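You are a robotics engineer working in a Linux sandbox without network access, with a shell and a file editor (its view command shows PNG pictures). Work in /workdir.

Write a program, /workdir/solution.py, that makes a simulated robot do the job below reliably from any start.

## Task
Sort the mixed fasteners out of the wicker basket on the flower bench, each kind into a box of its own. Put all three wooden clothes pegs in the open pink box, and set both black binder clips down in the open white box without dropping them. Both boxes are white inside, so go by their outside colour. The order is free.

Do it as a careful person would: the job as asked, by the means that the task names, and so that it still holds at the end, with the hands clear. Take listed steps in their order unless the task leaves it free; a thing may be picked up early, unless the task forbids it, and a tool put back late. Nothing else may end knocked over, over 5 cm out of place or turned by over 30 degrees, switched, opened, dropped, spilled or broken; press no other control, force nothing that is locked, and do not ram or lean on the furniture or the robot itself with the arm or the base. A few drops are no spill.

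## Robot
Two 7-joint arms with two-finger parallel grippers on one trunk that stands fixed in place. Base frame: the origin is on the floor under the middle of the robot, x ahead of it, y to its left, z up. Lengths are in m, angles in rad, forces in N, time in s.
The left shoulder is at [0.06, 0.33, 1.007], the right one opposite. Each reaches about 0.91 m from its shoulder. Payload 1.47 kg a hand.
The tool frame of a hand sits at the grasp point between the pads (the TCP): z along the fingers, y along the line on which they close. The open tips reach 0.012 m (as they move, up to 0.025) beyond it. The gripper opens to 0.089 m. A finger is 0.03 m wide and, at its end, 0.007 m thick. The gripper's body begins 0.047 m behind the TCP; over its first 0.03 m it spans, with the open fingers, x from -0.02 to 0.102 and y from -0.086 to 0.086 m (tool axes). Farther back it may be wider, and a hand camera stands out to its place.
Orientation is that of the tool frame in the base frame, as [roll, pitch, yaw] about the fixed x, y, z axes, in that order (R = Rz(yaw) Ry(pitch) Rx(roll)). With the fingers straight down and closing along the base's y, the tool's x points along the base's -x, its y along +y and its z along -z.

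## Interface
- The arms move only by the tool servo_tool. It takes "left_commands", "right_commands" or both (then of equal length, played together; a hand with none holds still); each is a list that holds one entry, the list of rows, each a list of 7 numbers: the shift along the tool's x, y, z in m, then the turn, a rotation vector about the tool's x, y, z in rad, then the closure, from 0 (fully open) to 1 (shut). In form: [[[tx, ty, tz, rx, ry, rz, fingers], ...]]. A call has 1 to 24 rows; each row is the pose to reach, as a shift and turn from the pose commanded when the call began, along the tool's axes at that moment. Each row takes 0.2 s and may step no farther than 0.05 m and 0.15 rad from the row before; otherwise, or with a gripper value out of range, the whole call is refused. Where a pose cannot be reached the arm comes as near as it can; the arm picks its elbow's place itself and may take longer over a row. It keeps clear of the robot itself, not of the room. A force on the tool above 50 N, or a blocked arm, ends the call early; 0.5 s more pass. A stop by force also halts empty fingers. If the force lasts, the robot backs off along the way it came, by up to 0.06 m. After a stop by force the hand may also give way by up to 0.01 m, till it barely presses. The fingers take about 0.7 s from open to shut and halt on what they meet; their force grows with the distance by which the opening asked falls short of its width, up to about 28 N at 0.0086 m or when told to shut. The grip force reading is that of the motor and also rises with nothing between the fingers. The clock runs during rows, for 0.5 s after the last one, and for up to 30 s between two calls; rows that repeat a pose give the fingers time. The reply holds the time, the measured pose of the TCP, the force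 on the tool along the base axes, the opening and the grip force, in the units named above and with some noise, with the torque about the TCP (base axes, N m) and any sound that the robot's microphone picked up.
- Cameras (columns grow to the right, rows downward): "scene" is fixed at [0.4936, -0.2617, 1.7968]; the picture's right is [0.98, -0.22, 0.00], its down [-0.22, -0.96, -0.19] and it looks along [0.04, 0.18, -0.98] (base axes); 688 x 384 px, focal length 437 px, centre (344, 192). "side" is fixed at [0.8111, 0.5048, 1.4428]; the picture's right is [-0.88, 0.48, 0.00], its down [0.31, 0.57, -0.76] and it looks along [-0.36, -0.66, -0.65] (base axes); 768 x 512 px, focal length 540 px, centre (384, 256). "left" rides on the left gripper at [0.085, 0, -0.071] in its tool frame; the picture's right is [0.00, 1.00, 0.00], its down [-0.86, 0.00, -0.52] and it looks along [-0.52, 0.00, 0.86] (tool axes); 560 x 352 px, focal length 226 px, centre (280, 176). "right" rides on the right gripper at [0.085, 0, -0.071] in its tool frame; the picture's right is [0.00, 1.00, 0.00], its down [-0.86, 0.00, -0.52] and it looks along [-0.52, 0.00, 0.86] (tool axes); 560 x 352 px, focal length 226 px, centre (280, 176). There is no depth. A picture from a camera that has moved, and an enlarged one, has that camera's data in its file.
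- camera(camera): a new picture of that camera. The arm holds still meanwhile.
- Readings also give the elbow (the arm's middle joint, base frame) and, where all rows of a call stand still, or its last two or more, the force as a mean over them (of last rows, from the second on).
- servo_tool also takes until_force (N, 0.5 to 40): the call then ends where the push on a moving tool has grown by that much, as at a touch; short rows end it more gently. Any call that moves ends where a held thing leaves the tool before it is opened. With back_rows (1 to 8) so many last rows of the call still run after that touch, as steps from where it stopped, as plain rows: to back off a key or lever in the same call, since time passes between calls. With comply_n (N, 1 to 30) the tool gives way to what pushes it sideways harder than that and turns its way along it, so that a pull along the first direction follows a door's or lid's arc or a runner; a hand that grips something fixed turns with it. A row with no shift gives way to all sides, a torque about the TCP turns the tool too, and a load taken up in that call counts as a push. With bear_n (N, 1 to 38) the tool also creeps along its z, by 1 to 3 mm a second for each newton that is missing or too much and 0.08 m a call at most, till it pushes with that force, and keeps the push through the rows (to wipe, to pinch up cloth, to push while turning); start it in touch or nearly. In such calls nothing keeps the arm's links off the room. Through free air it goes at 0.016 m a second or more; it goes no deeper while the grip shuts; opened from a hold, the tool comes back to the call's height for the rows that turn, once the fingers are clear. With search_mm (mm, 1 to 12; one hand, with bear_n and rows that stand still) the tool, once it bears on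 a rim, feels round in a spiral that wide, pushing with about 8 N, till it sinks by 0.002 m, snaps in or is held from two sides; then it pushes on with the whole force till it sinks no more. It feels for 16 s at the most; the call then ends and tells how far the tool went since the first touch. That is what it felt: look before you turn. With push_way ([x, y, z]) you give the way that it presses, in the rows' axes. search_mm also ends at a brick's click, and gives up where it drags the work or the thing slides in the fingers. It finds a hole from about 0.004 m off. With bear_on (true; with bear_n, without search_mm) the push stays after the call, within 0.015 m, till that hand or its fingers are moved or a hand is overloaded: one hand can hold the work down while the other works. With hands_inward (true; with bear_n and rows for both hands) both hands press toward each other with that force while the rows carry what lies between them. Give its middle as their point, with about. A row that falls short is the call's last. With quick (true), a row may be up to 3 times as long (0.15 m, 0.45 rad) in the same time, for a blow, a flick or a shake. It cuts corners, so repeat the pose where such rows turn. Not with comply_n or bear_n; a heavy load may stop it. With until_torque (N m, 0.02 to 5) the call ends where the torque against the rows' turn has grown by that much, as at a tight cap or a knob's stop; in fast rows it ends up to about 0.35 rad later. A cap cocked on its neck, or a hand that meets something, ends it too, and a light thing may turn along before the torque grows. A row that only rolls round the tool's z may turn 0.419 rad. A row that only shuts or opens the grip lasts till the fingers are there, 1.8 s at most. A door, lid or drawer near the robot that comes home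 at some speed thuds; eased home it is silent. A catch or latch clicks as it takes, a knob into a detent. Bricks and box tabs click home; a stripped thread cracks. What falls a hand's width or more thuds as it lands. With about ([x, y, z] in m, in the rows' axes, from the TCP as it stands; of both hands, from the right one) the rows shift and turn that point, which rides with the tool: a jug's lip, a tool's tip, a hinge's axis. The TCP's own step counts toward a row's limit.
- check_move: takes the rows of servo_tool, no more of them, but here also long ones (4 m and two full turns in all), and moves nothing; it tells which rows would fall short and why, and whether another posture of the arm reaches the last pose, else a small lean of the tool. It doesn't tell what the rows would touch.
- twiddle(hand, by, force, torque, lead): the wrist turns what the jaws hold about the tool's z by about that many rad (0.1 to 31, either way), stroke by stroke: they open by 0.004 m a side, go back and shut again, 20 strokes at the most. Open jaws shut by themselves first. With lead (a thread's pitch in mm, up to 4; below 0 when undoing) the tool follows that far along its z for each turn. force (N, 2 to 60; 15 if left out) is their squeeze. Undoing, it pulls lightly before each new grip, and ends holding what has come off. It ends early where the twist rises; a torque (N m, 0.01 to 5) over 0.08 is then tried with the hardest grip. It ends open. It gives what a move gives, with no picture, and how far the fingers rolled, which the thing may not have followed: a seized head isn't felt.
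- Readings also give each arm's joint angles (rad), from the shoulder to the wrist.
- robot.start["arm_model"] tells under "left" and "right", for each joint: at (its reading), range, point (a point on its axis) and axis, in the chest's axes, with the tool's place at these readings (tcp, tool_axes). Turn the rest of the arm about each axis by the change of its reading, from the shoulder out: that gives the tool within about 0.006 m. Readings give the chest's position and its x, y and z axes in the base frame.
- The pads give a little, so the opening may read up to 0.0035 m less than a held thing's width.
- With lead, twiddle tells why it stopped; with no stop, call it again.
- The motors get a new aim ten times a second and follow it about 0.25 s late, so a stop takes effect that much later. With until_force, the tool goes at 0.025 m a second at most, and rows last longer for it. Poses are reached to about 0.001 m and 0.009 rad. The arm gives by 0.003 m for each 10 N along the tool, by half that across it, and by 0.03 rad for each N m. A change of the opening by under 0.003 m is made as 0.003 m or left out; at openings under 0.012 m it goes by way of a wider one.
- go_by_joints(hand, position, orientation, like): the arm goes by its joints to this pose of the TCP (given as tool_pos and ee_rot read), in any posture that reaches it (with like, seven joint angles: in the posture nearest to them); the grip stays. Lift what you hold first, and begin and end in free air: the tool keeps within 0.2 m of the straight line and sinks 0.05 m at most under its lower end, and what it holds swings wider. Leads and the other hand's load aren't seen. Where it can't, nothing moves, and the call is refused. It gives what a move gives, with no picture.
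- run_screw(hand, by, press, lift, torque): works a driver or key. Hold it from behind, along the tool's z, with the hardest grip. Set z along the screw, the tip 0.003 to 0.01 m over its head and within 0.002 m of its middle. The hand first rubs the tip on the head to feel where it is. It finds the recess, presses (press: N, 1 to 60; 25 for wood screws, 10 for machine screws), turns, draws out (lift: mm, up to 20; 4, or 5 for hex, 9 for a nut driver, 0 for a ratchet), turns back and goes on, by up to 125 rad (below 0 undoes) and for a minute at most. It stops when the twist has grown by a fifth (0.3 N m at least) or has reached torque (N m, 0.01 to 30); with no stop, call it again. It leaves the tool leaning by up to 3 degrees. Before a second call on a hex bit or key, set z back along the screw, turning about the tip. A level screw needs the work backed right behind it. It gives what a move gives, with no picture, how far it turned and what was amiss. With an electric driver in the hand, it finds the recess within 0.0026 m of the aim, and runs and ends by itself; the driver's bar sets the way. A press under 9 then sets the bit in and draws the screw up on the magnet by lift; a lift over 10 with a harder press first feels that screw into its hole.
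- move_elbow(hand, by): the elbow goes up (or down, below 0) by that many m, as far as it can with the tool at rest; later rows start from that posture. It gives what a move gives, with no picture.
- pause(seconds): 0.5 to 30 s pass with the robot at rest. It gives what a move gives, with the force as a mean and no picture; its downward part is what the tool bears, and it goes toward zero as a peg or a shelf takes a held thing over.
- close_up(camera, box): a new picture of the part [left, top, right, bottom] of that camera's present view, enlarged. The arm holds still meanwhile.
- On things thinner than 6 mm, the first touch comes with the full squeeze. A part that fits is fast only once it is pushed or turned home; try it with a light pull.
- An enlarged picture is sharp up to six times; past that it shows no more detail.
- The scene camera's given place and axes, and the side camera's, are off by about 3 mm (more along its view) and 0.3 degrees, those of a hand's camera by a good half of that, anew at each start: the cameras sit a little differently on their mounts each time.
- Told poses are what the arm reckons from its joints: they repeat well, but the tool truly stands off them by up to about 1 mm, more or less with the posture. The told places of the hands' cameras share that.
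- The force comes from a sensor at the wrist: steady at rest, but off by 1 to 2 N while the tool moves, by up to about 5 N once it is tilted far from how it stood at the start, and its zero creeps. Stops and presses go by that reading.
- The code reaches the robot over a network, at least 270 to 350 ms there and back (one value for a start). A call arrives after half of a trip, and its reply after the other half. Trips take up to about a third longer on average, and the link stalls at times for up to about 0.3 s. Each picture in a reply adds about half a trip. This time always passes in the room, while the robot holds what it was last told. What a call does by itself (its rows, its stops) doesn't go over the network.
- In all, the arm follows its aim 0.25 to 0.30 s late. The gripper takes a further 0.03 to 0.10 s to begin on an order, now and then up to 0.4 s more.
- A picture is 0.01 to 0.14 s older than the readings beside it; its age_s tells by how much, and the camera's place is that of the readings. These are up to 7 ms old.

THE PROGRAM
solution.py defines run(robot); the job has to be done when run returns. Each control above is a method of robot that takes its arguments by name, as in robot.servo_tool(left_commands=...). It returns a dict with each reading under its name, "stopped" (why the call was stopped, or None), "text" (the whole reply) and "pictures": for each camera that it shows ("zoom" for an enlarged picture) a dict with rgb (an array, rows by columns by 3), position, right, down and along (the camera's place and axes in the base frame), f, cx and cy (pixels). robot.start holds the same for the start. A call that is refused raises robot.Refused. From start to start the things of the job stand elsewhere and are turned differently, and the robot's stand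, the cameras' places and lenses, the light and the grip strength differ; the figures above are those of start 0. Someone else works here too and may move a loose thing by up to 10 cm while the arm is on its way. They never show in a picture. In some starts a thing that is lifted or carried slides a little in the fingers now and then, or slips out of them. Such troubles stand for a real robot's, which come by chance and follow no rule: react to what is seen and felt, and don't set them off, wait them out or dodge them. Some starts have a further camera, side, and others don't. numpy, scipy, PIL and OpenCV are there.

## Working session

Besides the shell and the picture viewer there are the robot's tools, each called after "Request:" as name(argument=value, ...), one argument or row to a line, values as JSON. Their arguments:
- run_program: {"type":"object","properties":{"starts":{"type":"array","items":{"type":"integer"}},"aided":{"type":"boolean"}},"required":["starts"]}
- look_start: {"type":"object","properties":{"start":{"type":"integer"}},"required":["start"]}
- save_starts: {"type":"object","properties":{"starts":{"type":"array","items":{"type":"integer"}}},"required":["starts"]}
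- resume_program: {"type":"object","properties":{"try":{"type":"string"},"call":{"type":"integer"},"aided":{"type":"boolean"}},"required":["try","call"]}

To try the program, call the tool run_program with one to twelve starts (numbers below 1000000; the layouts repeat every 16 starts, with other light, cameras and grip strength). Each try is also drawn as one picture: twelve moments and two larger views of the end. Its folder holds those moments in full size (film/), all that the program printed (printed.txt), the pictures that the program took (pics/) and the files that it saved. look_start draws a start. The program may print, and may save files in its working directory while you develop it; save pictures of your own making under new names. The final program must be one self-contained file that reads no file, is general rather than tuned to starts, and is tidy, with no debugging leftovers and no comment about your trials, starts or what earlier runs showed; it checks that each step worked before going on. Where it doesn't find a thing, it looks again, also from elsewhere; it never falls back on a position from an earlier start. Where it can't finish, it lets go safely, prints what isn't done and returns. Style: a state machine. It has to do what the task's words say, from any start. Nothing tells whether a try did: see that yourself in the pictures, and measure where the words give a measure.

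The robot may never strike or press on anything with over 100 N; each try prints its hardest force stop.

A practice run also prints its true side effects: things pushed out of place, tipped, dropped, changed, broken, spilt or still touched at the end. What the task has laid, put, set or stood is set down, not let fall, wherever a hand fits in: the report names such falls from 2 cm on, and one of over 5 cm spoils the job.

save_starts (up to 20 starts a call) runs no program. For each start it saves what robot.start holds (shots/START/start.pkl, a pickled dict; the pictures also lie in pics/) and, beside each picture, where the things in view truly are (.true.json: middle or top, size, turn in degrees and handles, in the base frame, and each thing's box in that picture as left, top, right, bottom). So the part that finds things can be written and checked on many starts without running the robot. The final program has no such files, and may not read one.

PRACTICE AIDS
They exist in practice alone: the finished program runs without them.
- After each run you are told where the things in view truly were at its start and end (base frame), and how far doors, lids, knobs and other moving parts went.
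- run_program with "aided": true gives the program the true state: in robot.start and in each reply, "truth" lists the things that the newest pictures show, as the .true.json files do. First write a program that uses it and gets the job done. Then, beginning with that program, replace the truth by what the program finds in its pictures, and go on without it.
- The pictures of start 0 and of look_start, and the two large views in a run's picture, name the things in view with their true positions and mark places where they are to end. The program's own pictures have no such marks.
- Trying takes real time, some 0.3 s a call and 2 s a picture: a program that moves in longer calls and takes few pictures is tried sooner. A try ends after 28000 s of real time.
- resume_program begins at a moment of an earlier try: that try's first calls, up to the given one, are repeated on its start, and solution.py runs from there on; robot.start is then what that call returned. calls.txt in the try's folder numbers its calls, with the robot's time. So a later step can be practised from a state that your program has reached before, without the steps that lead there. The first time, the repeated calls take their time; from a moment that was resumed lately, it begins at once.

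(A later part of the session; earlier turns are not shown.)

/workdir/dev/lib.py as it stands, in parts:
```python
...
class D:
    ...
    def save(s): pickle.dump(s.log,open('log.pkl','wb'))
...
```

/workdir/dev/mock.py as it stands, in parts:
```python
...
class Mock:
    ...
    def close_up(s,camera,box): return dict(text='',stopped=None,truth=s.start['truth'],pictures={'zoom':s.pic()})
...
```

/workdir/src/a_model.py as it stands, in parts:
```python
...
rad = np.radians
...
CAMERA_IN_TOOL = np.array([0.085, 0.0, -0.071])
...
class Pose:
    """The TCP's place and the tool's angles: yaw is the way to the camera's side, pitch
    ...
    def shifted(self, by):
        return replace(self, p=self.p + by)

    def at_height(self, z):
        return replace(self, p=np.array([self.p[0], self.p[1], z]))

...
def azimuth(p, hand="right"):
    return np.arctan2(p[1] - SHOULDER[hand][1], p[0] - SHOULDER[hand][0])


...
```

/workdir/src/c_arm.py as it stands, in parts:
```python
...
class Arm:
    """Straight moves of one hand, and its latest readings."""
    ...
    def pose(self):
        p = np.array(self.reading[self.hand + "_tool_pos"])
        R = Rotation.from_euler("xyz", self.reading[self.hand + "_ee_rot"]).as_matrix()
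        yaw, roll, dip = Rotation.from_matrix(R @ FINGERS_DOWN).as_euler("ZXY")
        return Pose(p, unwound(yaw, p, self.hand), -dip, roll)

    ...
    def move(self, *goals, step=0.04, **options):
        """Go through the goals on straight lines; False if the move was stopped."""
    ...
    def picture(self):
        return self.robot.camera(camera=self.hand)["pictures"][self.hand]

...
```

```bash
cd /workdir; ls; ls runs; cat src/a_model.py
```

```text
dev
pics
runs
shots
solution.py
src
start0
002_start0
003_start17
004_start0
004_start18
005_start0
005_start18
006_start18
007_start17
008_start17
009_start1
009_start3
009_start4
009_start6
009_start7
009_start9
010_start1
010_start3
010_start4
010_start6
"""Sort clothes pegs and binder clips out of a basket, each kind into its own box.

The right arm does the work and finds everything with its hand camera. The job is a
state machine (class Job); it rests on a model of the hand and of the containers, by
which each grasp and each set-down is checked for room before the arm moves.
"""
import itertools
from dataclasses import dataclass, replace
from enum import Enum, auto

import cv2
import numpy as np
from scipy import ndimage, optimize
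from scipy.spatial.transform import Rotation

rad = np.radians

# ---------------------------------------------------------------- the things of the job

BENCH = 0.740


@dataclass(frozen=True)
class Shape:
    """An open container: heights, and half sizes of its inside at floor and rim."""
    floor: float
    rim: float
    half_floor: tuple
    half_rim: tuple
    wall: float
    corner: float


BASKET = Shape(BENCH + 0.008, BENCH + 0.130, (0.158, 0.104), (0.170, 0.115), 0.010, 0.020)
BOX = Shape(BENCH + 0.004, BENCH + 0.097, (0.063, 0.063), (0.063, 0.063), 0.0025, 0.0)


@dataclass(frozen=True)
class Kind:
    """A fastener as it lies. Blocks are (from, to, half width, height) along its axis,
    measured from the place where it is gripped."""
    name: str
    box: str
    width: float
    blocks: tuple
    slide: float


PEG = Kind("clothes peg", "pink", 0.010, ((-0.036, 0.036, 0.005, 0.015),), 0.016)
PEG_ON_SIDE = Kind("clothes peg", "pink", 0.015, ((-0.036, 0.036, 0.008, 0.010),), 0.008)
CLIP = Kind("binder clip", "white", 0.032,
            ((-0.010, 0.010, 0.016, 0.017), (0.010, 0.040, 0.010, 0.016)), 0.006)
WANTED = {"pink": 3, "white": 2}


def turn2(yaw):
    return np.array([[np.cos(yaw), -np.sin(yaw)], [np.sin(yaw), np.cos(yaw)]])


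def wrap(angle, period=2 * np.pi):
    return (angle + period / 2) % period - period / 2


def outside_rectangle(u, v, half_u, half_v, corner=0.0):
    """Signed distance from a rounded rectangle, negative inside."""
    du, dv = np.abs(u) - half_u + corner, np.abs(v) - half_v + corner
    return (np.hypot(np.maximum(du, 0), np.maximum(dv, 0))
            + np.minimum(np.maximum(du, dv), 0) - corner)


def wireframe(low_ring, high_ring, step=0.005):
    """Points along the edges of the solid between two polygons."""
    low, high = np.asarray(low_ring, float), np.asarray(high_ring, float)
    edges = [*zip(low, np.roll(low, 1, 0)), *zip(high, np.roll(high, 1, 0)), *zip(low, high)]
    return np.vstack([np.linspace(a, b, int(np.linalg.norm(b - a) / step) + 2)
                      for a, b in edges])


def cuboid(x0, x1, y0, y1, z0, z1):
    ring = ((x0, y0), (x1, y0), (x1, y1), (x0, y1))
    return wireframe([(*c, z0) for c in ring], [(*c, z1) for c in ring])


@dataclass
class Placed:
    xy: np.ndarray
    yaw: float

    def local(self, points):
        return (np.asarray(points)[..., :2] - self.xy) @ turn2(self.yaw)

    def world(self, uv, z):
        xy = np.asarray(uv, float) @ turn2(self.yaw).T + self.xy
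        return np.concatenate([xy, np.broadcast_to(z, xy.shape[:-1])[..., None]], -1)


@dataclass
class Bin(Placed):
    shape: Shape

    def beyond_wall(self, points):
        """How far points lie outside the inner face of the wall."""
        s, uv = self.shape, self.local(points)
        up = np.clip((points[..., 2] - s.floor) / (s.rim - s.floor), 0, 1)
        half = [f + up * (r - f) for f, r in zip(s.half_floor, s.half_rim)]
        return outside_rectangle(uv[..., 0], uv[..., 1], *half, s.corner)

    def beyond_rim(self, points):
        s, uv = self.shape, self.local(points)
        return outside_rectangle(uv[..., 0], uv[..., 1], *s.half_rim, s.corner) - s.wall

    def distance(self, points):
        level = np.maximum(-self.beyond_wall(points), self.beyond_rim(points))
        above = points[..., 2] - self.shape.rim
        return np.where(above > 0, np.hypot(np.maximum(level, 0), above), level)


@dataclass
class Item(Placed):
    kind: Kind
    floor: float
    where: str
    score: float = 0.0

    def points(self):
        own = np.vstack([cuboid(a, b, -half, half, 0, high)
                         for a, b, half, high in self.kind.blocks])
        return self.world(own[:, :2], own[:, 2] + self.floor)

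    def distance(self, points):
        uv, gaps = self.local(points), []
        for a, b, half, high in self.kind.blocks:
            level = outside_rectangle(uv[..., 0] - (a + b) / 2, uv[..., 1], (b - a) / 2, half)
            above = points[..., 2] - self.floor - high
            gaps.append(np.where(above > 0, np.hypot(np.maximum(level, 0), above),
                                 np.maximum(level, above)))
        return np.min(gaps, 0)


# ---------------------------------------------------------------- the hand

FULL_OPENING = 0.0887
SHOULDER = {"right": np.array([0.06, -0.33, 1.007]), "left": np.array([0.06, 0.33, 1.007])}
CAMERA_IN_TOOL = np.array([0.085, 0.0, -0.071])
FINGERS_DOWN = np.diag([1.0, -1.0, -1.0])


@dataclass
class Pose:
    """The TCP's place and the tool's angles: yaw is the way to the camera's side, pitch
    raises that side, roll leans the hand along the line on which it closes."""
    p: np.ndarray
    yaw: float
    pitch: float = 0.0
    roll: float = 0.0

    @property
    def angles(self):
        return np.array([self.yaw, self.pitch, self.roll])

    @property
    def R(self):
        turn = Rotation.from_euler("ZXY", [self.yaw, self.roll, -self.pitch])
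        return turn.as_matrix() @ FINGERS_DOWN

    def shifted(self, by):
        return replace(self, p=self.p + by)

    def at_height(self, z):
        return replace(self, p=np.array([self.p[0], self.p[1], z]))

    def carry(self, tool_points):
        return tool_points @ self.R.T + self.p


def azimuth(p, hand="right"):
    return np.arctan2(p[1] - SHOULDER[hand][1], p[0] - SHOULDER[hand][0])


def unwound(yaw, p, hand="right"):
    """The yaw in the winding that the last wrist joint allows at this place."""
    middle = azimuth(p, hand)
    return middle + wrap(yaw - middle)


def reach_to_spare(pose):
    """How much farther the right arm could stretch than this pose asks."""
    if abs(wrap(pose.yaw - azimuth(pose.p))) > 2.6:
        return -1.0
    z = pose.R[:, 2]
    to_wrist = pose.p - 0.247 * z - SHOULDER["right"]
    along = to_wrist @ z
    return 0.640 - np.hypot(np.linalg.norm(to_wrist - along * z) - 0.076, along)


def knuckle_angle(opening):
    return np.arcsin((opening / 2 - 0.009) / 0.055)


def tip_depth(opening):
    return 0.055 * np.cos(knuckle_angle(opening)) - 0.030


def finger_points(opening):
    y, tip = opening / 2, tip_depth(opening)
    one = np.vstack([cuboid(-0.016, 0.016, y, y + 0.007, tip - 0.040, tip),
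                     cuboid(-0.008, 0.008, y + 0.007, y + 0.013, tip - 0.045, tip - 0.008)])
    return np.vstack([one, one * (1, -1, 1)])


def body_points():
    def section(half_x, half_y, z):
        quarter = [(half_x, half_y - 0.012), (half_x - 0.008, half_y)]
        half = quarter + [(-x, y) for x, y in quarter[::-1]]
        return [(x, y, z) for x, y in half + [(-x, -y) for x, y in half]]

    housing = ((0.101, -0.064), (0.114, -0.087), (0.091, -0.101), (0.078, -0.079))
    return np.vstack([
        wireframe(section(0.023, 0.049, -0.047), section(0.031, 0.052, -0.100)),
        wireframe(section(0.031, 0.052, -0.100), section(0.040, 0.048, -0.170), 0.008),
        cuboid(-0.057, -0.030, -0.018, 0.018, -0.124, -0.083),
        wireframe([(x, -0.014, z) for x, z in housing], [(x, 0.014, z) for x, z in housing]),
        np.linspace((0.036, 0, -0.118), (0.085, 0, -0.086), 12)])


BODY = body_points()


def hand_points(opening):
    y, tip, bend = opening / 2, tip_depth(opening), knuckle_angle(opening) + 0.5
    outline = [(y + 0.008, tip - 0.040), (y + 0.018, tip - 0.043), (y + 0.034, tip - 0.060),
               (0.036 + 0.055 * np.sin(bend), -0.091 + 0.055 * np.cos(bend)), (0.046, -0.090)]
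    link = wireframe([(-0.008, *c) for c in outline], [(0.008, *c) for c in outline])
    return np.vstack([finger_points(opening), link, link * (1, -1, 1), BODY])


def clearance(points, obstacles):
    return min((o.distance(points).min() for o in obstacles), default=1.0)
```

```bash
cd /workdir; cat src/b_plan.py src/c_arm.py
```

```text
# ---------------------------------------------------------------- planning

GOOD_PITCH = rad(15)
TIP_GAP = 0.001


@dataclass
class Grasp:
    item: Item
    pose: Pose
    opening: float

    @property
    def entry(self):
        """The pose from which the fingers slide down along the item's sides."""
        up = Rotation.from_euler("ZX", [self.pose.yaw, self.pose.roll]).apply([0, 0, 0.02])
        return self.pose.shifted(up)

    def held_points(self):
        """The item in the tool frame, once the jaws have centred and squared it."""
        tip = np.array([0.0, 0.0, tip_depth(self.item.kind.width)])
        level = replace(self.pose, roll=0.0)
        under = self.pose.carry(tip)
        under[:2] = self.item.world([self.item.local(under)[0], 0.0], 0.0)[:2]
        return (self.item.points() - under) @ level.R + tip


def shortfall(gap, wish):
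    return max(0.0, 1.0 - gap / wish) ** 2


def cheapest(candidates, penalty):
    """The (cost, plan) pair's plan whose cost plus penalty is least; None if none is allowed."""
    best, least = None, np.inf
    for cost, plan in sorted(candidates, key=lambda c: c[0]):
        if cost >= least:
            break
        total = cost + penalty(plan)
        if total < least:
            best, least = plan, total
    return best, least


def plan_grasp(item, bins, others, yaw_near=None):
    """The most upright grasp across the item that leaves the hand room, and its cost."""
    kind, candidates = item.kind, []
    openings = (kind.width + 0.012, kind.width + 0.009)
    hands = {w: hand_points(w) for w in openings}
    for flip, pitch, roll, opening in itertools.product(
            (0, np.pi), rad(np.arange(-10, 41, 5)), rad(np.arange(-18, 19, 3)), openings):
        yaw = unwound(item.yaw + flip, item.xy)
        if yaw_near is not None and abs(yaw - yaw_near) > np.pi / 2:
            continue
        tip = np.array([0.0, 0.0, tip_depth(kind.width)])
        corners = np.array([(x, y, tip[2]) for x in (-0.016, 0.016)
                            for y in (-opening / 2 - 0.007, opening / 2 + 0.007)])
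        R = Pose(tip, yaw, pitch, roll).R
        lift = TIP_GAP - ((corners - tip) @ R[2]).min()
        bite = kind.blocks[0][3] - lift - abs(R[2, 1]) * kind.width / 2 + 0.008 * abs(R[2, 0])
        if bite < 0.0065:
            continue
        aside = (lift - kind.blocks[0][3] / 2) * np.tan(roll)
        for slide in np.linspace(-1, 1, 5) * kind.slide:
            ahead = slide + 0.010 * R[2, 0]
            under = Placed(item.xy, yaw).world([ahead, -aside], item.floor + lift)
            cost = (abs(pitch - GOOD_PITCH) / rad(15) + abs(roll) / rad(12)
                    + 0.4 * abs(slide) / kind.slide + 0.5 * (opening != openings[0])
                    + 3 * shortfall(bite, 0.010) + 0.1 * abs(yaw - azimuth(item.xy))
                    + 1.0 * (kind is CLIP and flip != 0))
            candidates.append((cost, Grasp(item, Pose(under - R @ tip, yaw, pitch, roll), opening)))

    def penalty(grasp):
        spare = min(reach_to_spare(grasp.pose), reach_to_spare(grasp.pose.at_height(CARRY_Z)))
        if spare < 0:
            return np.inf
        points = grasp.pose.carry(hands[grasp.opening])
        walls = clearance(points, bins)
        if walls > 0.003:
            points = np.vstack([points, points + grasp.entry.p - grasp.pose.p])
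            walls = clearance(points, bins)
        if walls <= 0.003:
            return np.inf
        things = clearance(points[points[:, 2] < item.floor + 0.04], others)
        if things < 0.001:
            return np.inf
        return 6 * shortfall(walls, 0.009) + 3 * shortfall(things, 0.006) + shortfall(spare, 0.03)

    return cheapest(candidates, penalty)


def plan_set_down(grasp, width, box, bins, inside, more_to_come, yaw_near=None):
    """The pose at which the held item meets the box's floor, with the hand on a diagonal of
    the box, clear of what lies there, and off the middle if more is to come."""
    held, hand = grasp.held_points(), hand_points(width + RELEASE)
    both = np.vstack([held, hand])
    room = box.shape.half_rim[0]
    axis = np.array([[*box.xy, box.shape.floor]]) - 0
    candidates = []
    for quarter, skew, tilt, roll in itertools.product(
            range(4), rad([0, -10, 10]), rad(np.arange(-25, 26, 5)),
            rad([0, -7, 7, -14, 14])):
        yaw = unwound(box.yaw + np.pi / 4 + quarter * np.pi / 2 + skew, box.xy)
        if yaw_near is not None and abs(yaw - yaw_near) > np.pi / 4:
            continue
        pose = Pose(np.array([*box.xy, 0.0]), yaw, grasp.pose.pitch + tilt, roll)
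        points = pose.carry(both)
        height = box.shape.floor - points[:, 2].min()
        points[:, 2] += height
        uv = box.local(points[points[:, 2] < box.shape.rim + 0.006])
        low, high = -room - uv.min(0), room - uv.max(0)
        slack = (high - low).min() / 2
        if slack < 0.003:
            continue
        fall = points[:len(held), 2].mean() - box.shape.floor - grasp.item.kind.blocks[0][3] / 2
        margin = min(slack, 0.007)
        for shift in itertools.product(*np.linspace(low + margin, high - margin, 3).T):
            by = box.world(shift, height) - (*box.xy, 0.0)
            item_at = points[:len(held), :2] + by[:2]
            off_middle = np.linalg.norm(item_at - axis[:, :2], axis=1).min()
            walls = min((np.array(shift) - low).min(), (high - shift).min())
            cost = (abs(tilt) / rad(25) + abs(roll) / rad(15) + abs(skew) / rad(60)
                    + (fall / 0.009) ** 2 + 8 * shortfall(walls, 0.011)
                    + 0.25 * abs(yaw - grasp.pose.yaw) + 0.15 * abs(yaw - azimuth(box.xy))
                    + (6 * shortfall(off_middle, 0.028) if more_to_come else 0))
            candidates.append((cost, pose.shifted(by)))

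    def penalty(pose):
        if min(reach_to_spare(pose), reach_to_spare(pose.at_height(CARRY_Z))) < 0:
            return np.inf
        points = pose.carry(both)
        things = clearance(points[points[:, 2] < box.shape.floor + 0.04], inside)
        neighbours = clearance(points, [b for b in bins if b is not box])
        if neighbours < 0.005:
            return np.inf
        return 4 * shortfall(neighbours, 0.012) + min(5 * shortfall(things, 0.005), 12 - 300 * things)

    return cheapest(candidates, penalty)[0]


# ---------------------------------------------------------------- the arm

CARRY_Z = BASKET.rim + 0.075
RELEASE = 0.007


class Arm:
    """Straight moves of one hand, and its latest readings."""

    def __init__(self, robot, hand):
        self.robot, self.hand, self.reading = robot, hand, robot.start
        self.set_opening(self.width)

    @property
    def width(self):
        return self.reading[self.hand + "_width"]

    @property
    def pose(self):
        p = np.array(self.reading[self.hand + "_tool_pos"])
        R = Rotation.from_euler("xyz", self.reading[self.hand + "_ee_rot"]).as_matrix()
        yaw, roll, dip = Rotation.from_matrix(R @ FINGERS_DOWN).as_euler("ZXY")
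        return Pose(p, unwound(yaw, p, self.hand), -dip, roll)

    def play(self, rows, **options):
        self.reading = self.robot.servo_tool(**{self.hand + "_commands": [rows]}, **options)
        return not self.reading["stopped"]

    def set_opening(self, opening):
        self.closure = float(np.clip(1 - opening / FULL_OPENING, 0, 1))

    def grip(self, opening):
        self.set_opening(opening)
        return self.play([[0, 0, 0, 0, 0, 0, self.closure]] * 2)

    def move(self, *goals, step=0.04, **options):
        """Go through the goals on straight lines; False if the move was stopped."""
        goals = list(goals)
        for _ in range(12):
            start = last = self.pose
            path = []
            while goals and len(path) < 24:
                shift, turn = goals[0].p - last.p, goals[0].angles - last.angles
                count = int(max(np.linalg.norm(shift) / step, np.abs(turn).sum() / 0.13)) + 1
                path += [Pose(last.p + shift * k, *(last.angles + turn * k))
                         for k in np.arange(1, count + 1) / count]
                if len(path) <= 24:
                    last = goals.pop(0)
            back = start.R.T
            rows = [[*(back @ (q.p - start.p)), *Rotation.from_matrix(back @ q.R).as_rotvec(),
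                     self.closure] for q in path[:24]]
            if not self.play(rows, **options):
                return False
            if not goals:
                return True
        return False

    def picture(self):
        return self.robot.camera(camera=self.hand)["pictures"][self.hand]

    def close_up(self, box):
        return self.robot.close_up(camera=self.hand, box=box)["pictures"]["zoom"]
```

```bash
cd /workdir; cat dev/aided.py dev/wrap.py dev/mock.py dev/showlog.py dev/meas.py dev/truth.py
```

```text
def view_pose(c, yaw, pitch):
    q = Pose(np.zeros(3), yaw, pitch)
    return q.shifted(np.array(c) - q.R @ CAMERA_IN_TOOL)

def proj(p, X):
    d = np.asarray(X, float) - p['position']
    return np.stack([p['cx']+p['f']*(d@p['right'])/(d@p['along']), p['cy']+p['f']*(d@p['down'])/(d@p['along'])], -1)

def run(robot):
    arm, left = Arm(robot, 'right'), Arm(robot, 'left')
    left.move(Pose(np.array([.28, .27, 1.17]), left.pose.yaw))
    t0 = [t for t in robot.start['truth'] if t['name'] == 'wicker basket'][0]
    bins = {'basket': Bin(np.array(t0['centre'][:2]), rad(t0['yaw']), BASKET)}
    def look(tag, c=None, half=None):
        robot.tag = tag
        if tag in ('lifted', 'boxlow') or tag == 'over' and len(bins) == 3: p = c = None
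        else: p = arm.picture()
        if c is not None:
            u = proj(p, [[c[0]+i*half[0], c[1]+j*half[1], .755] for i in (-1, 1) for j in (-1, 1)])
            lo, hi = np.maximum(u.min(0), 0), np.minimum(u.max(0), (560, 352))
            robot.tag = tag+'z'; T = robot.truth
            arm.close_up([*map(float, lo), *map(float, hi)]); robot.truth = T
        robot.tag = ''
        items = []
        for t in robot.truth:
            if t['name'] == 'wicker basket':
                n = Bin(np.array(t['centre'][:2]), rad(t['yaw']), BASKET); key = 'basket'
            elif t['name'] == 'gift box':
                n = Bin(np.array(t['centre'][:2]), rad(t['yaw']), BOX)
                if 'pink' in bins and 'white' in bins:
                    key = min(('pink', 'white'), key=lambda k: np.linalg.norm(bins[k].xy-n.xy))
                else:
                    key = 'white' if 'pink' in bins else 'pink'
            else: continue
            if key in bins and np.linalg.norm(bins[key].xy-n.xy) > .002: print('MOVED', key, bins[key].xy, n.xy, np.degrees([bins[key].yaw, n.yaw]), tag)
            bins[key] = n
        for t in robot.truth:
            if t['name'] in ('clothes peg', 'binder clip'):
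                xy, yaw = np.array(t['centre'][:2]), rad(t['yaw'])+np.pi
                kind = CLIP if t['name'] == 'binder clip' else PEG_ON_SIDE if 45 < t['tilt'] < 135 else PEG
                if kind is CLIP: xy = xy-.016*np.array([np.cos(yaw), np.sin(yaw)])
                where = next((k for k, b in bins.items() if b.beyond_rim(np.array([*xy, .75])) < 0), 'bench')
                if t['centre'][2] < .79: items.append(Item(xy, yaw, kind, bins[where].shape.floor if where in bins else BENCH, where))
        return items
    arm.move(arm.pose.at_height(1.15), view_pose([.45, -.12, 1.28], 0, rad(25)))
    items = look('over')
    for cycle in range(9):
        todo = [i for i in items if i.where != i.kind.box]
        if not todo: break
        B = bins['basket']
        arm.move(view_pose([*B.xy, 1.17], 0, rad(22))); look('basket', B.xy, (.11, .17))
        plans = [plan_grasp(i, list(bins.values()), [o for o in items if o is not i]) for i in todo]
        g, cost = min(plans, key=lambda c: c[1])
        print('costs', [round(float(c[1]), 1) for c in plans])
        if g is None: break
        arm.set_opening(g.opening)
        for z in (CARRY_Z, g.entry.p[2]+.03):
            arm.move(g.entry.at_height(z), **({} if z == CARRY_Z else dict(until_force=5)))
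            now = look('hover' if z == CARRY_Z else 'low', g.item.xy, (.07, .07))
            it = min([i for i in now if i.kind.name == g.item.kind.name], key=lambda i: np.linalg.norm(i.xy-g.item.xy))
            if np.linalg.norm(it.xy-g.item.xy) > .002: print('MOVED item', g.item, it, z); break
        else:
            print(g.item.kind.name, g.item.xy, 'grasp', np.degrees(g.pose.angles).round(), g.opening, clearance(g.pose.carry(hand_points(g.opening)), bins.values()).round(4))
            ok = arm.move(g.entry, g.pose, step=.004, until_force=4)
            print(' down', ok, (arm.pose.p-g.pose.p).round(4), np.degrees(arm.pose.angles-g.pose.angles).round(1))
            arm.grip(0); w = arm.width
            print(' width', w, arm.reading['right_grip_force'], arm.reading['right_contact_force'])
            ok = arm.move(g.entry, g.entry.at_height(CARRY_Z), step=.025)
            look('lifted'); print(' lifted', ok, arm.width)
            key = g.item.kind.box
            inside = [i for i in items if i.where == key]
            q = None
            for z in (CARRY_Z, BOX.rim+.05):
                if arm.width < .003: break
                q = plan_set_down(g, g.item.kind.width, bins[key], list(bins.values()), inside, len(inside)+1 < WANTED[key], q and q.yaw)
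                ok = arm.move(q.at_height(z), step=.03); look('boxhover' if z == CARRY_Z else 'boxlow')
            if arm.width > .003:
                print(' set down', np.degrees(q.angles).round(), bins[key].local(q.p).round(3), clearance(q.carry(hand_points(w+RELEASE)), bins.values()).round(4), arm.width)
                ok = arm.move(q.shifted([0, 0, .008]), step=.005, until_force=4)
                if ok: ok = arm.move(q.shifted([0, 0, -.006]), step=.001, until_force=3)
                print(' touch', not ok, (arm.pose.p-q.p).round(4), arm.width)
                arm.grip(g.item.kind.width+RELEASE)
                arm.move(arm.pose.at_height(CARRY_Z), step=.02)
                look('after', bins[key].xy, (.09, .09))
        if arm.pose.p[2] < CARRY_Z-.01: arm.move(arm.pose.at_height(CARRY_Z))
        arm.set_opening(.0887)
        if arm.width < .003:
            arm.move(view_pose([*arm.pose.p[:2], 1.17], 0, rad(22))); look('lost', arm.pose.p[:2]+(.05, 0), (.12, .18))
        items = look('over')
    for t in robot.truth:
        if t['name'] in ('clothes peg', 'binder clip'): print(t['name'], t['centre'], t['yaw'], t['tilt'])
    print([(i.kind.name, i.where) for i in items])


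# ---- development wrapper: records every call
import pickle as _pickle


class _Recorder:
    def __init__(self, robot):
        self._robot, self.start, self.Refused = robot, robot.start, robot.Refused
        self.log = [("start", "", robot.start)]
        self.truth = robot.start.get("truth")
        self.tag = ""
        self.seen = list(self.truth or [])

    def watch(self, r):
        if "right_tool_pos" not in r: return
        tcp = np.array(r["right_tool_pos"])
        for t in r["truth"]:
            if t["name"] not in ("clothes peg", "binder clip", "gift box", "wicker basket"): continue
            c = np.array(t["centre"])
            same = [o for o in self.seen if o["name"] == t["name"]]
            o = min(same, key=lambda o: np.linalg.norm(c - o["centre"]))
            if np.linalg.norm(c - o["centre"]) > .003 and np.linalg.norm(c - tcp) > .05:
                print("   [%d] t=%s TRUE MOVE" % (len(self.log), r["t"]), t["name"], t["centre"], t["yaw"], t["tilt"], "tcp", tcp)
        names = {t["name"] for t in r["truth"]}
        self.seen = list(r["truth"]) + [o for o in self.seen if o["name"] not in names]

    def __getattr__(self, name):
        def call(**k):
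            r = getattr(self._robot, name)(**k)
            if r.get("truth"):
                self.watch(r)
                self.truth = r["truth"]
            import sys
            f = sys._getframe(1); chain = []
            while f is not None and f.f_code.co_name not in ("run", "work"):
                chain.append(f.f_code.co_name); f = f.f_back
            self.log.append((name, self.tag or "/".join(chain[::-1][:2]), r))
            if r.get("stopped") and "as much as was asked" not in r["stopped"]:
                print("   [%d] STOP" % (len(self.log) - 1), r["stopped"], r.get("right_tool_pos"))
            for line in r["text"].split("\n"):
                if "sound" in line or "thud" in line or "heard" in line:
                    print("   [%d]" % (len(self.log) - 1), line)
            return r
        return call


_run = run


def run(robot):
    rec = _Recorder(robot)
    try:
        _run(rec)
    finally:
        _pickle.dump(rec.log, open("log.pkl", "wb"))
"""Kinematic smoke test: python3 dev/mock.py [start]"""
import sys,pickle,runpy,numpy as np,os,copy
from scipy.spatial.transform import Rotation as Rot
sys.path.insert(0,'/workdir/dev')
os.chdir('/workdir')
from truth import things
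class Refused(Exception): pass
class Mock:
    Refused=Refused
    def __init__(s,n):
        s.start=pickle.load(open(f'shots/{n}/start.pkl','rb')); s.start['truth']=things(n); s.r={k:v for k,v in s.start.items() if k!='pictures'}; s.n=0
    def servo_tool(s,left_commands=None,right_commands=None,**k):
        r=s.r=dict(s.r); s.n+=1
        if s.n>400: sys.exit('400 calls')
        for h,c in(('left',left_commands),('right',right_commands)):
            if c is None: continue
            rows=np.array(c[0],float); assert 1<=len(rows)<=24 and rows.shape[1]==7 and (0<=rows[:,6]).all() and (rows[:,6]<=1).all()
            d=np.diff(np.vstack([np.zeros(7),rows]),axis=0); assert np.linalg.norm(d[:,:3],axis=1).max()<=.05
            R=Rot.from_euler('xyz',r[h+'_ee_rot'])
            r[h+'_tool_pos']=list(np.array(r[h+'_tool_pos'])+R.apply(rows[-1,:3])); r[h+'_ee_rot']=list((R*Rot.from_rotvec(rows[-1,3:6])).as_euler('xyz'))
            r[h+'_width']=max((1-rows[-1,6])*.0887,.0098)
        return r
    def pic(s):
        R=Rot.from_euler('xyz',s.r['right_ee_rot']).as_matrix()
        return dict(s.start['pictures']['right'],position=np.array(s.r['right_tool_pos'])+R@[.085,0,-.071],right=R@[0,1,0],down=R@[-.856,0,-.517],along=R@[-.517,0,.856])
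    def camera(s,camera): return dict(text='',stopped=None,truth=s.start['truth'],pictures={camera:s.pic()})
    def close_up(s,camera,box): return dict(text='',stopped=None,truth=s.start['truth'],pictures={'zoom':s.pic()})
    def pause(s,seconds): return s.r
m=Mock(int(sys.argv[1]) if len(sys.argv)>1 else 1)
os.chdir('/tmp'); runpy.run_path('/workdir/solution.py')['run'](m); print('mock ok',m.n)
import sys,pickle,numpy as np,cv2
from PIL import Image
sys.path.insert(0,'/workdir/dev')
from mont import mont
L=pickle.load(open(sys.argv[1]+'/log.pkl','rb')); cols=int(sys.argv[2]); tags=sys.argv[3:]
ims=[]
for i,(n,tag,r) in enumerate(L):
    for c,p in r.get('pictures',{}).items():
        if tags and tag not in tags: continue
        im=p['rgb'].copy()
        if im.shape[1]!=560: im=cv2.resize(im,(560,int(560*im.shape[0]/im.shape[1])),interpolation=cv2.INTER_AREA)
        cv2.putText(im,f'{i} {tag} f{p["f"]:.0f}',(5,18),0,.6,(255,255,0),2); ims.append(im)
Image.fromarray(mont(ims,cols)).save('/workdir/dev/a.png')
import sys,pickle,numpy as np,cv2
from PIL import Image
sys.path.insert(0,'/workdir/dev')
from lib import *
from mont import mont
L=pickle.load(open('runs/003_start17/log.pkl','rb'))
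def pic(i): return list(L[i][2]['pictures'].values())[0]
def rect(p,c,yaw,hx,hy,z,res,grid=.01):
    a=np.arange(-hx,hx+1e-9,res); b=np.arange(hy,-hy-1e-9,-res); A,B=np.meshgrid(a,b)
    X=np.stack([c[0]+A*np.cos(yaw)-B*np.sin(yaw),c[1]+A*np.sin(yaw)+B*np.cos(yaw),A*0+z],-1)
    u=(project(p,X)-.5).astype(np.float32)
    im=cv2.remap(p['rgb'],u[...,0],u[...,1],cv2.INTER_CUBIC)
    m=(np.abs(A/grid-np.round(A/grid))<res/grid*.6)&(np.abs(B/grid-np.round(B/grid))<res/grid*.6)
    m=cv2.dilate(m.astype(np.uint8),np.ones((2,2)))>0
    im[m]=(0,255,255); im[(abs(A)<res*3)&(abs(B)<res*3)]=(255,0,0)
    return im
r=np.radians
ims=[rect(pic(5),[.53,.1],r(-90),.2,.14,.863,.0005),rect(pic(6),[.53,.1],r(-90),.2,.14,.748,.0005),
rect(pic(6),[.58,.095],r(-90),.05,.035,.764,.000125),rect(pic(6),[.585,.01],r(-90),.05,.035,.764,.000125),
rect(pic(21),[.5,-.386],r(-71),.1,.07,.837,.00025),rect(pic(30),[.436,-.183],r(-79),.1,.07,.837,.00025)]
Image.fromarray(mont(ims,2)).save('dev/a.png')
print(L[6][2]['truth'])
import json, pickle, glob, sys
def things(s):
    out={}
    for f in glob.glob(f'shots/{s}/pics/*.true.json'):
        for t in json.load(open(f))['things']:
            out[(t['name'],tuple(t['centre']))]=t
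    return sorted(out.values(),key=lambda t:t['name'])
if __name__=='__main__':
  for s in map(int,sys.argv[1:]):
    d=pickle.load(open(f'shots/{s}/start.pkl','rb'))
    print('==',s,d['left_tool_pos'],d['right_tool_pos'],d['chest position'],list(d['pictures']), d['pictures']['scene']['position'], d['pictures']['scene']['f'], d['pictures']['left']['f'])
    for t in things(s):
        if 'jaw' in t['name']: continue
        print('  ',t['name'],t['centre'],t['size'] if 'b' in t['name'][:1] or 'box' in t['name'] or 'basket' in t['name'] else '',t['yaw'],t['tilt'] or '')
```

```bash
cd /workdir; python3 dev/showlog.py runs/010_start1 3 over basket basketz hover hoverz low lowz; python3 - <<'E'
import pickle
L=pickle.load(open('runs/010_start1/log.pkl','rb'))
print([(i,t) for i,(n,t,r) in enumerate(L) if 'pictures' in r])
from PIL import Image
im=Image.open('dev/a.png'); print(im.size)
im.crop((0,0,im.size[0],1500)).save('dev/a.png')
E
cat dev/mont.py dev/mm.py
```

```text
[(0, ''), (1, 'move/play'), (2, 'move/play'), (3, 'move/play'), (4, 'over'), (5, 'move/play'), (6, 'basket'), (7, 'basketz'), (8, 'move/play'), (9, 'hover'), (10, 'hoverz'), (11, 'move/play'), (12, 'low'), (13, 'lowz'), (14, 'move/play'), (15, 'grip/play'), (16, 'move/play'), (17, 'move/play'), (18, 'boxhover'), (19, 'move/play'), (20, 'move/play'), (21, 'move/play'), (22, 'grip/play'), (23, 'move/play'), (24, 'after'), (25, 'afterz'), (26, 'move/play'), (27, 'basket'), (28, 'basketz'), (29, 'move/play'), (30, 'hover'), (31, 'hoverz'), (32, 'move/play'), (33, 'low'), (34, 'lowz'), (35, 'move/play'), (36, 'grip/play'), (37, 'move/play'), (38, 'move/play'), (39, 'lost'), (40, 'lostz'), (41, 'move/play'), (42, 'basket'), (43, 'basketz'), (44, 'move/play'), (45, 'hover'), (46, 'hoverz'), (47, 'move/play'),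 (48, 'low'), (49, 'lowz'), (50, 'move/play'), (51, 'grip/play'), (52, 'move/play'), (53, 'move/play'), (54, 'boxhover'), (55, 'move/play'), (56, 'move/play'), (57, 'move/play'), (58, 'grip/play'), (59, 'move/play'), (60, 'after'), (61, 'afterz'), (62, 'move/play'), (63, 'basket'), (64, 'basketz'), (65, 'move/play'), (66, 'hover'), (67, 'hoverz'), (68, 'move/play'), (69, 'low'), (70, 'lowz'), (71, 'move/play'), (72, 'grip/play'), (73, 'move/play'), (74, 'move/play'), (75, 'boxhover'), (76, 'move/play'), (77, 'move/play'), (78, 'move/play'), (79, 'grip/play'), (80, 'move/play'), (81, 'after'), (82, 'afterz'), (83, 'move/play'), (84, 'basket'), (85, 'basketz'), (86, 'move/play'), (87, 'hover'), (88, 'hoverz'), (89, 'move/play'), (90, 'low'), (91, 'lowz'), (92, 'move/play'), (93, 'grip/play'), (94, 'move/play'), (95, 'move/play'), (96, 'boxhover'), (97, 'move/play'), (98, 'move/play'), (99, 'move/play'), (100, 'grip/play'), (101, 'move/play'), (102, 'after'), (103, 'afterz'), (104, 'move/play'), (105, 'basket'), (106, 'basketz'), (107, 'move/play'), (108, 'hover'), (109, 'hoverz'), (110, 'move/play'), (111, 'low'), (112, 'lowz'), (113, 'move/play'), (114, 'grip/play'), (115, 'move/play'), (116, 'move/play'), (117, 'boxhover'), (118, 'move/play'), (119, 'move/play'), (120, 'move/play'), (121, 'grip/play'), (122, 'move/play'), (123, 'after'), (124, 'afterz')]
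(1680, 4576)
import pickle, numpy as np, cv2, sys
from PIL import Image
def mont(ims, cols):
    h=max(i.shape[0] for i in ims); w=max(i.shape[1] for i in ims)
    rows=(len(ims)+cols-1)//cols
    M=np.zeros((rows*h,cols*w,3),np.uint8)
    for k,i in enumerate(ims):
        M[k//cols*h:k//cols*h+i.shape[0],k%cols*w:k%cols*w+i.shape[1]]=i
    return M
if __name__=='__main__':
    for cam in ['scene','left','right','side']:
        for half in (0,1):
            ims=[]
            for s in range(half*8,half*8+8):
                d=pickle.load(open(f'shots/{s}/start.pkl','rb'))
                if cam in d['pictures']:
                    im=d['pictures'][cam]['rgb'].copy()
                    cv2.putText(im,str(s),(5,25),0,0.9,(255,255,0),2)
                    ims.append(im)
            Image.fromarray(mont(ims,2)).save(f'dev/m_{cam}{half}.png')
import sys, numpy as np
from PIL import Image
sys.path.insert(0,'/workdir/dev')
from mont import mont
out,cols,scale=sys.argv[1],int(sys.argv[2]),float(sys.argv[3])
ims=[Image.open(f).convert('RGB') for f in sys.argv[4:]]
ims=[np.array(i.resize((int(i.width*scale),int(i.height*scale)),Image.LANCZOS)) for i in ims]
Image.fromarray(mont(ims,cols)).save(out)
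```

View /workdir/dev/a.png

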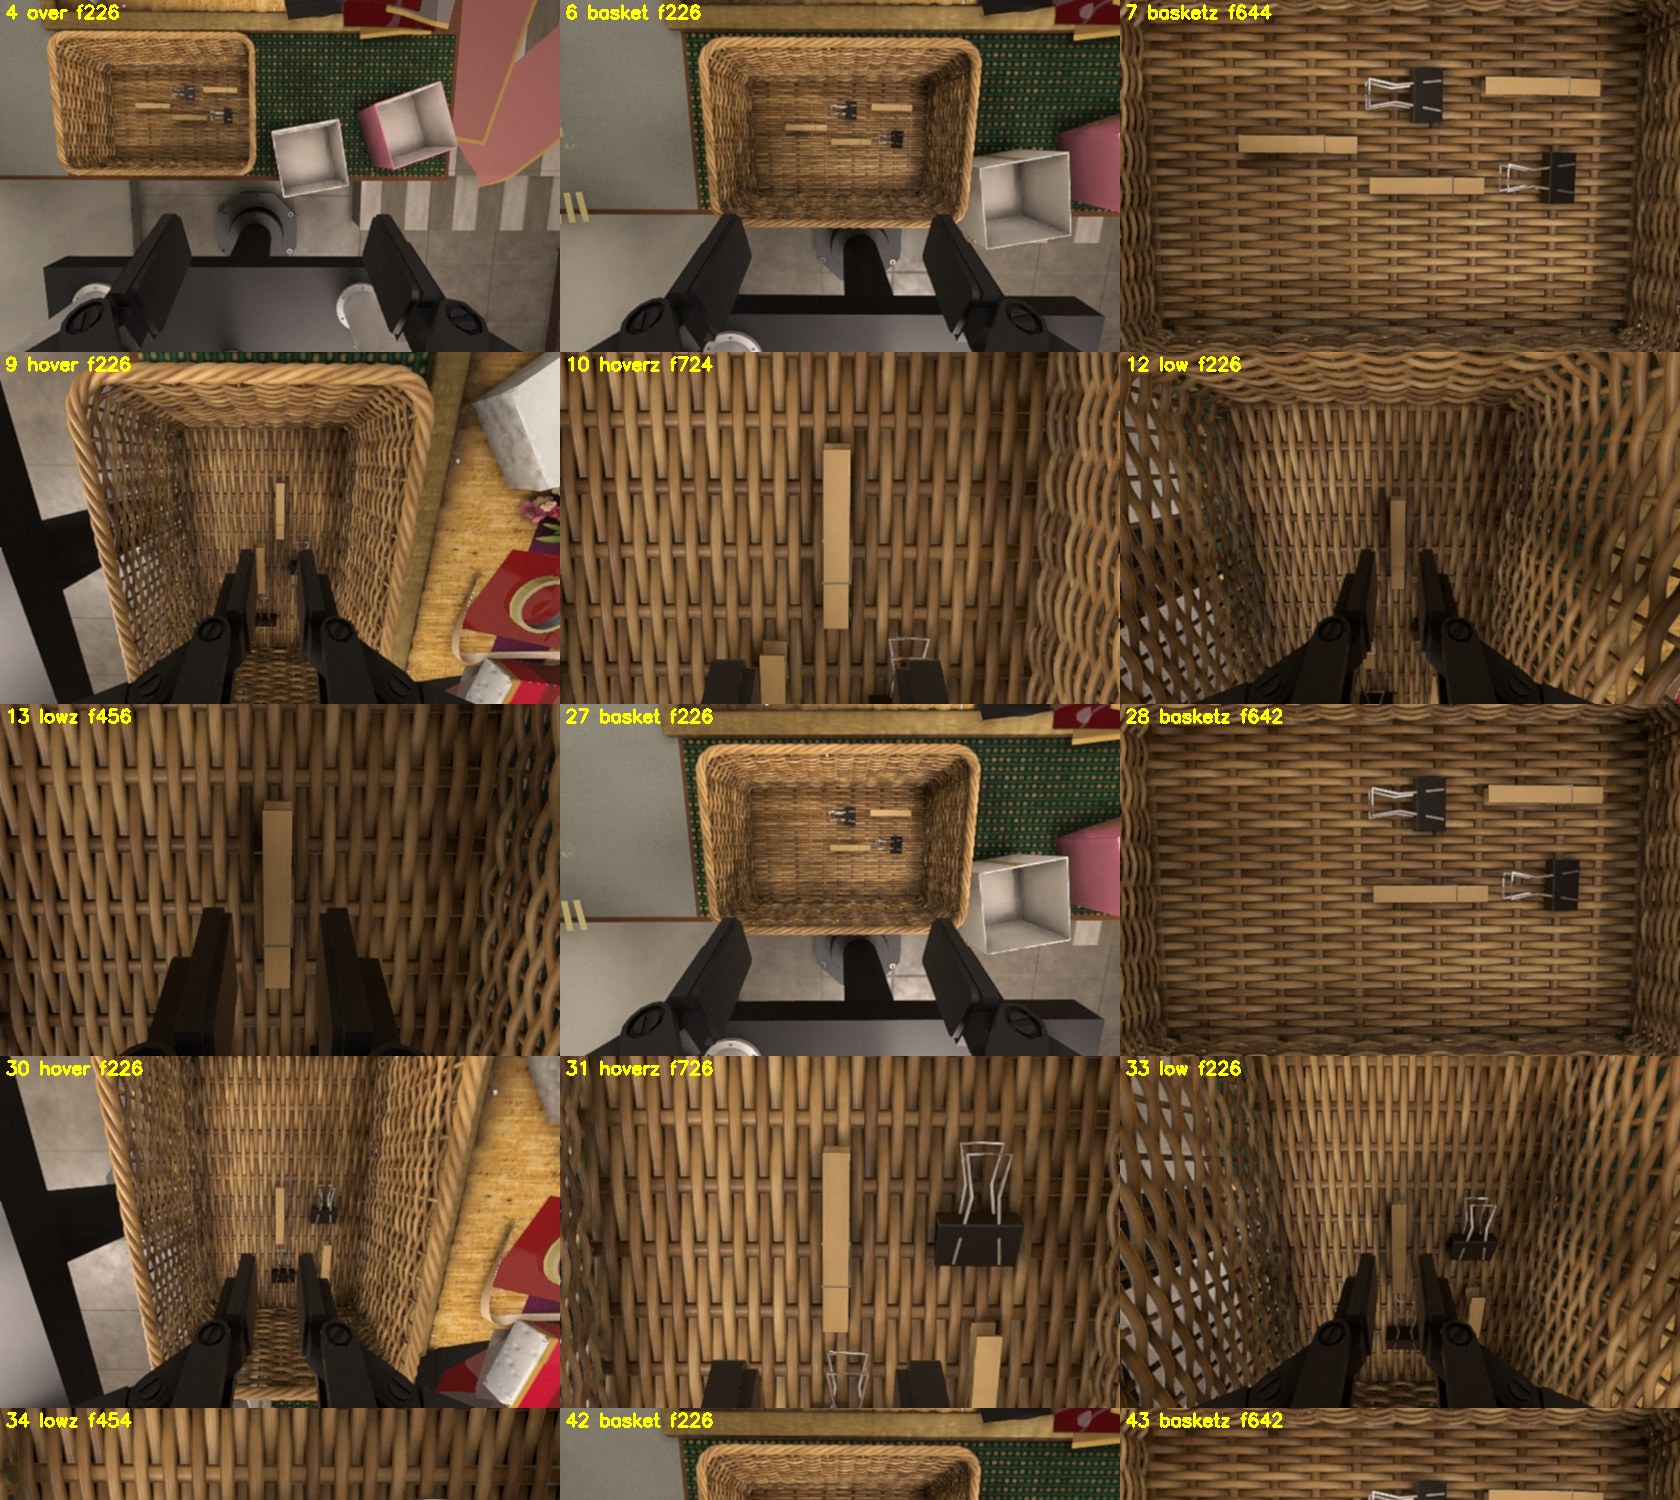

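```bash
cd /workdir; cat > dev/collect.py <<'E'

def view_pose(c, yaw, pitch):
    q = Pose(np.zeros(3), yaw, pitch)
    return q.shifted(np.array(c) - q.R @ CAMERA_IN_TOOL)

def proj(p, X):
    d = np.asarray(X, float) - p['position']
    return np.stack([p['cx']+p['f']*(d@p['right'])/(d@p['along']), p['cy']+p['f']*(d@p['down'])/(d@p['along'])], -1)

def run(robot):
    arm, left = Arm(robot, 'right'), Arm(robot, 'left')
    left.move(Pose(np.array([.28, .27, 1.17]), left.pose.yaw))
    t0 = [t for t in robot.start['truth'] if t['name'] == 'wicker basket'][0]
    def look(tag, c=None, half=None, z=.755):
        robot.tag = tag; p = arm.picture()
        if c is not None:
            u = proj(p, [[c[0]+i*half[0], c[1]+j*half[1], z] for i in (-1, 1) for j in (-1, 1)])
            lo, hi = np.maximum(u.min(0), 0), np.minimum(u.max(0), (560, 352))
            robot.tag = tag+'z'; T = robot.truth
            arm.close_up([*map(float, lo), *map(float, hi)]); robot.truth = T
        robot.tag = ''
    arm.move(arm.pose.at_height(1.15), view_pose([.43, -.12, 1.30], 0, rad(31)))
    look('over', (.52, -.31), (.22, .27), .837)
    boxes = [t for t in robot.truth if t['name'] == 'gift box']
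    arm.move(view_pose([*t0['centre'][:2], 1.15], 0, rad(22))); look('basket', t0['centre'], (.11, .17))
    for k, b in enumerate(boxes):
        for s in ((1, -1), (-1, 1))[k]:
            yaw = azimuth(b['centre']) + s*np.pi/2
            arm.move(view_pose([*b['centre'][:2], 1.06], yaw, rad(20))); look('box')
E
cat src/a_model.py src/b_plan.py src/c_arm.py dev/collect.py dev/wrap.py > solution.py; python3 dev/mock.py 2
```

```text
mock ok 10
```

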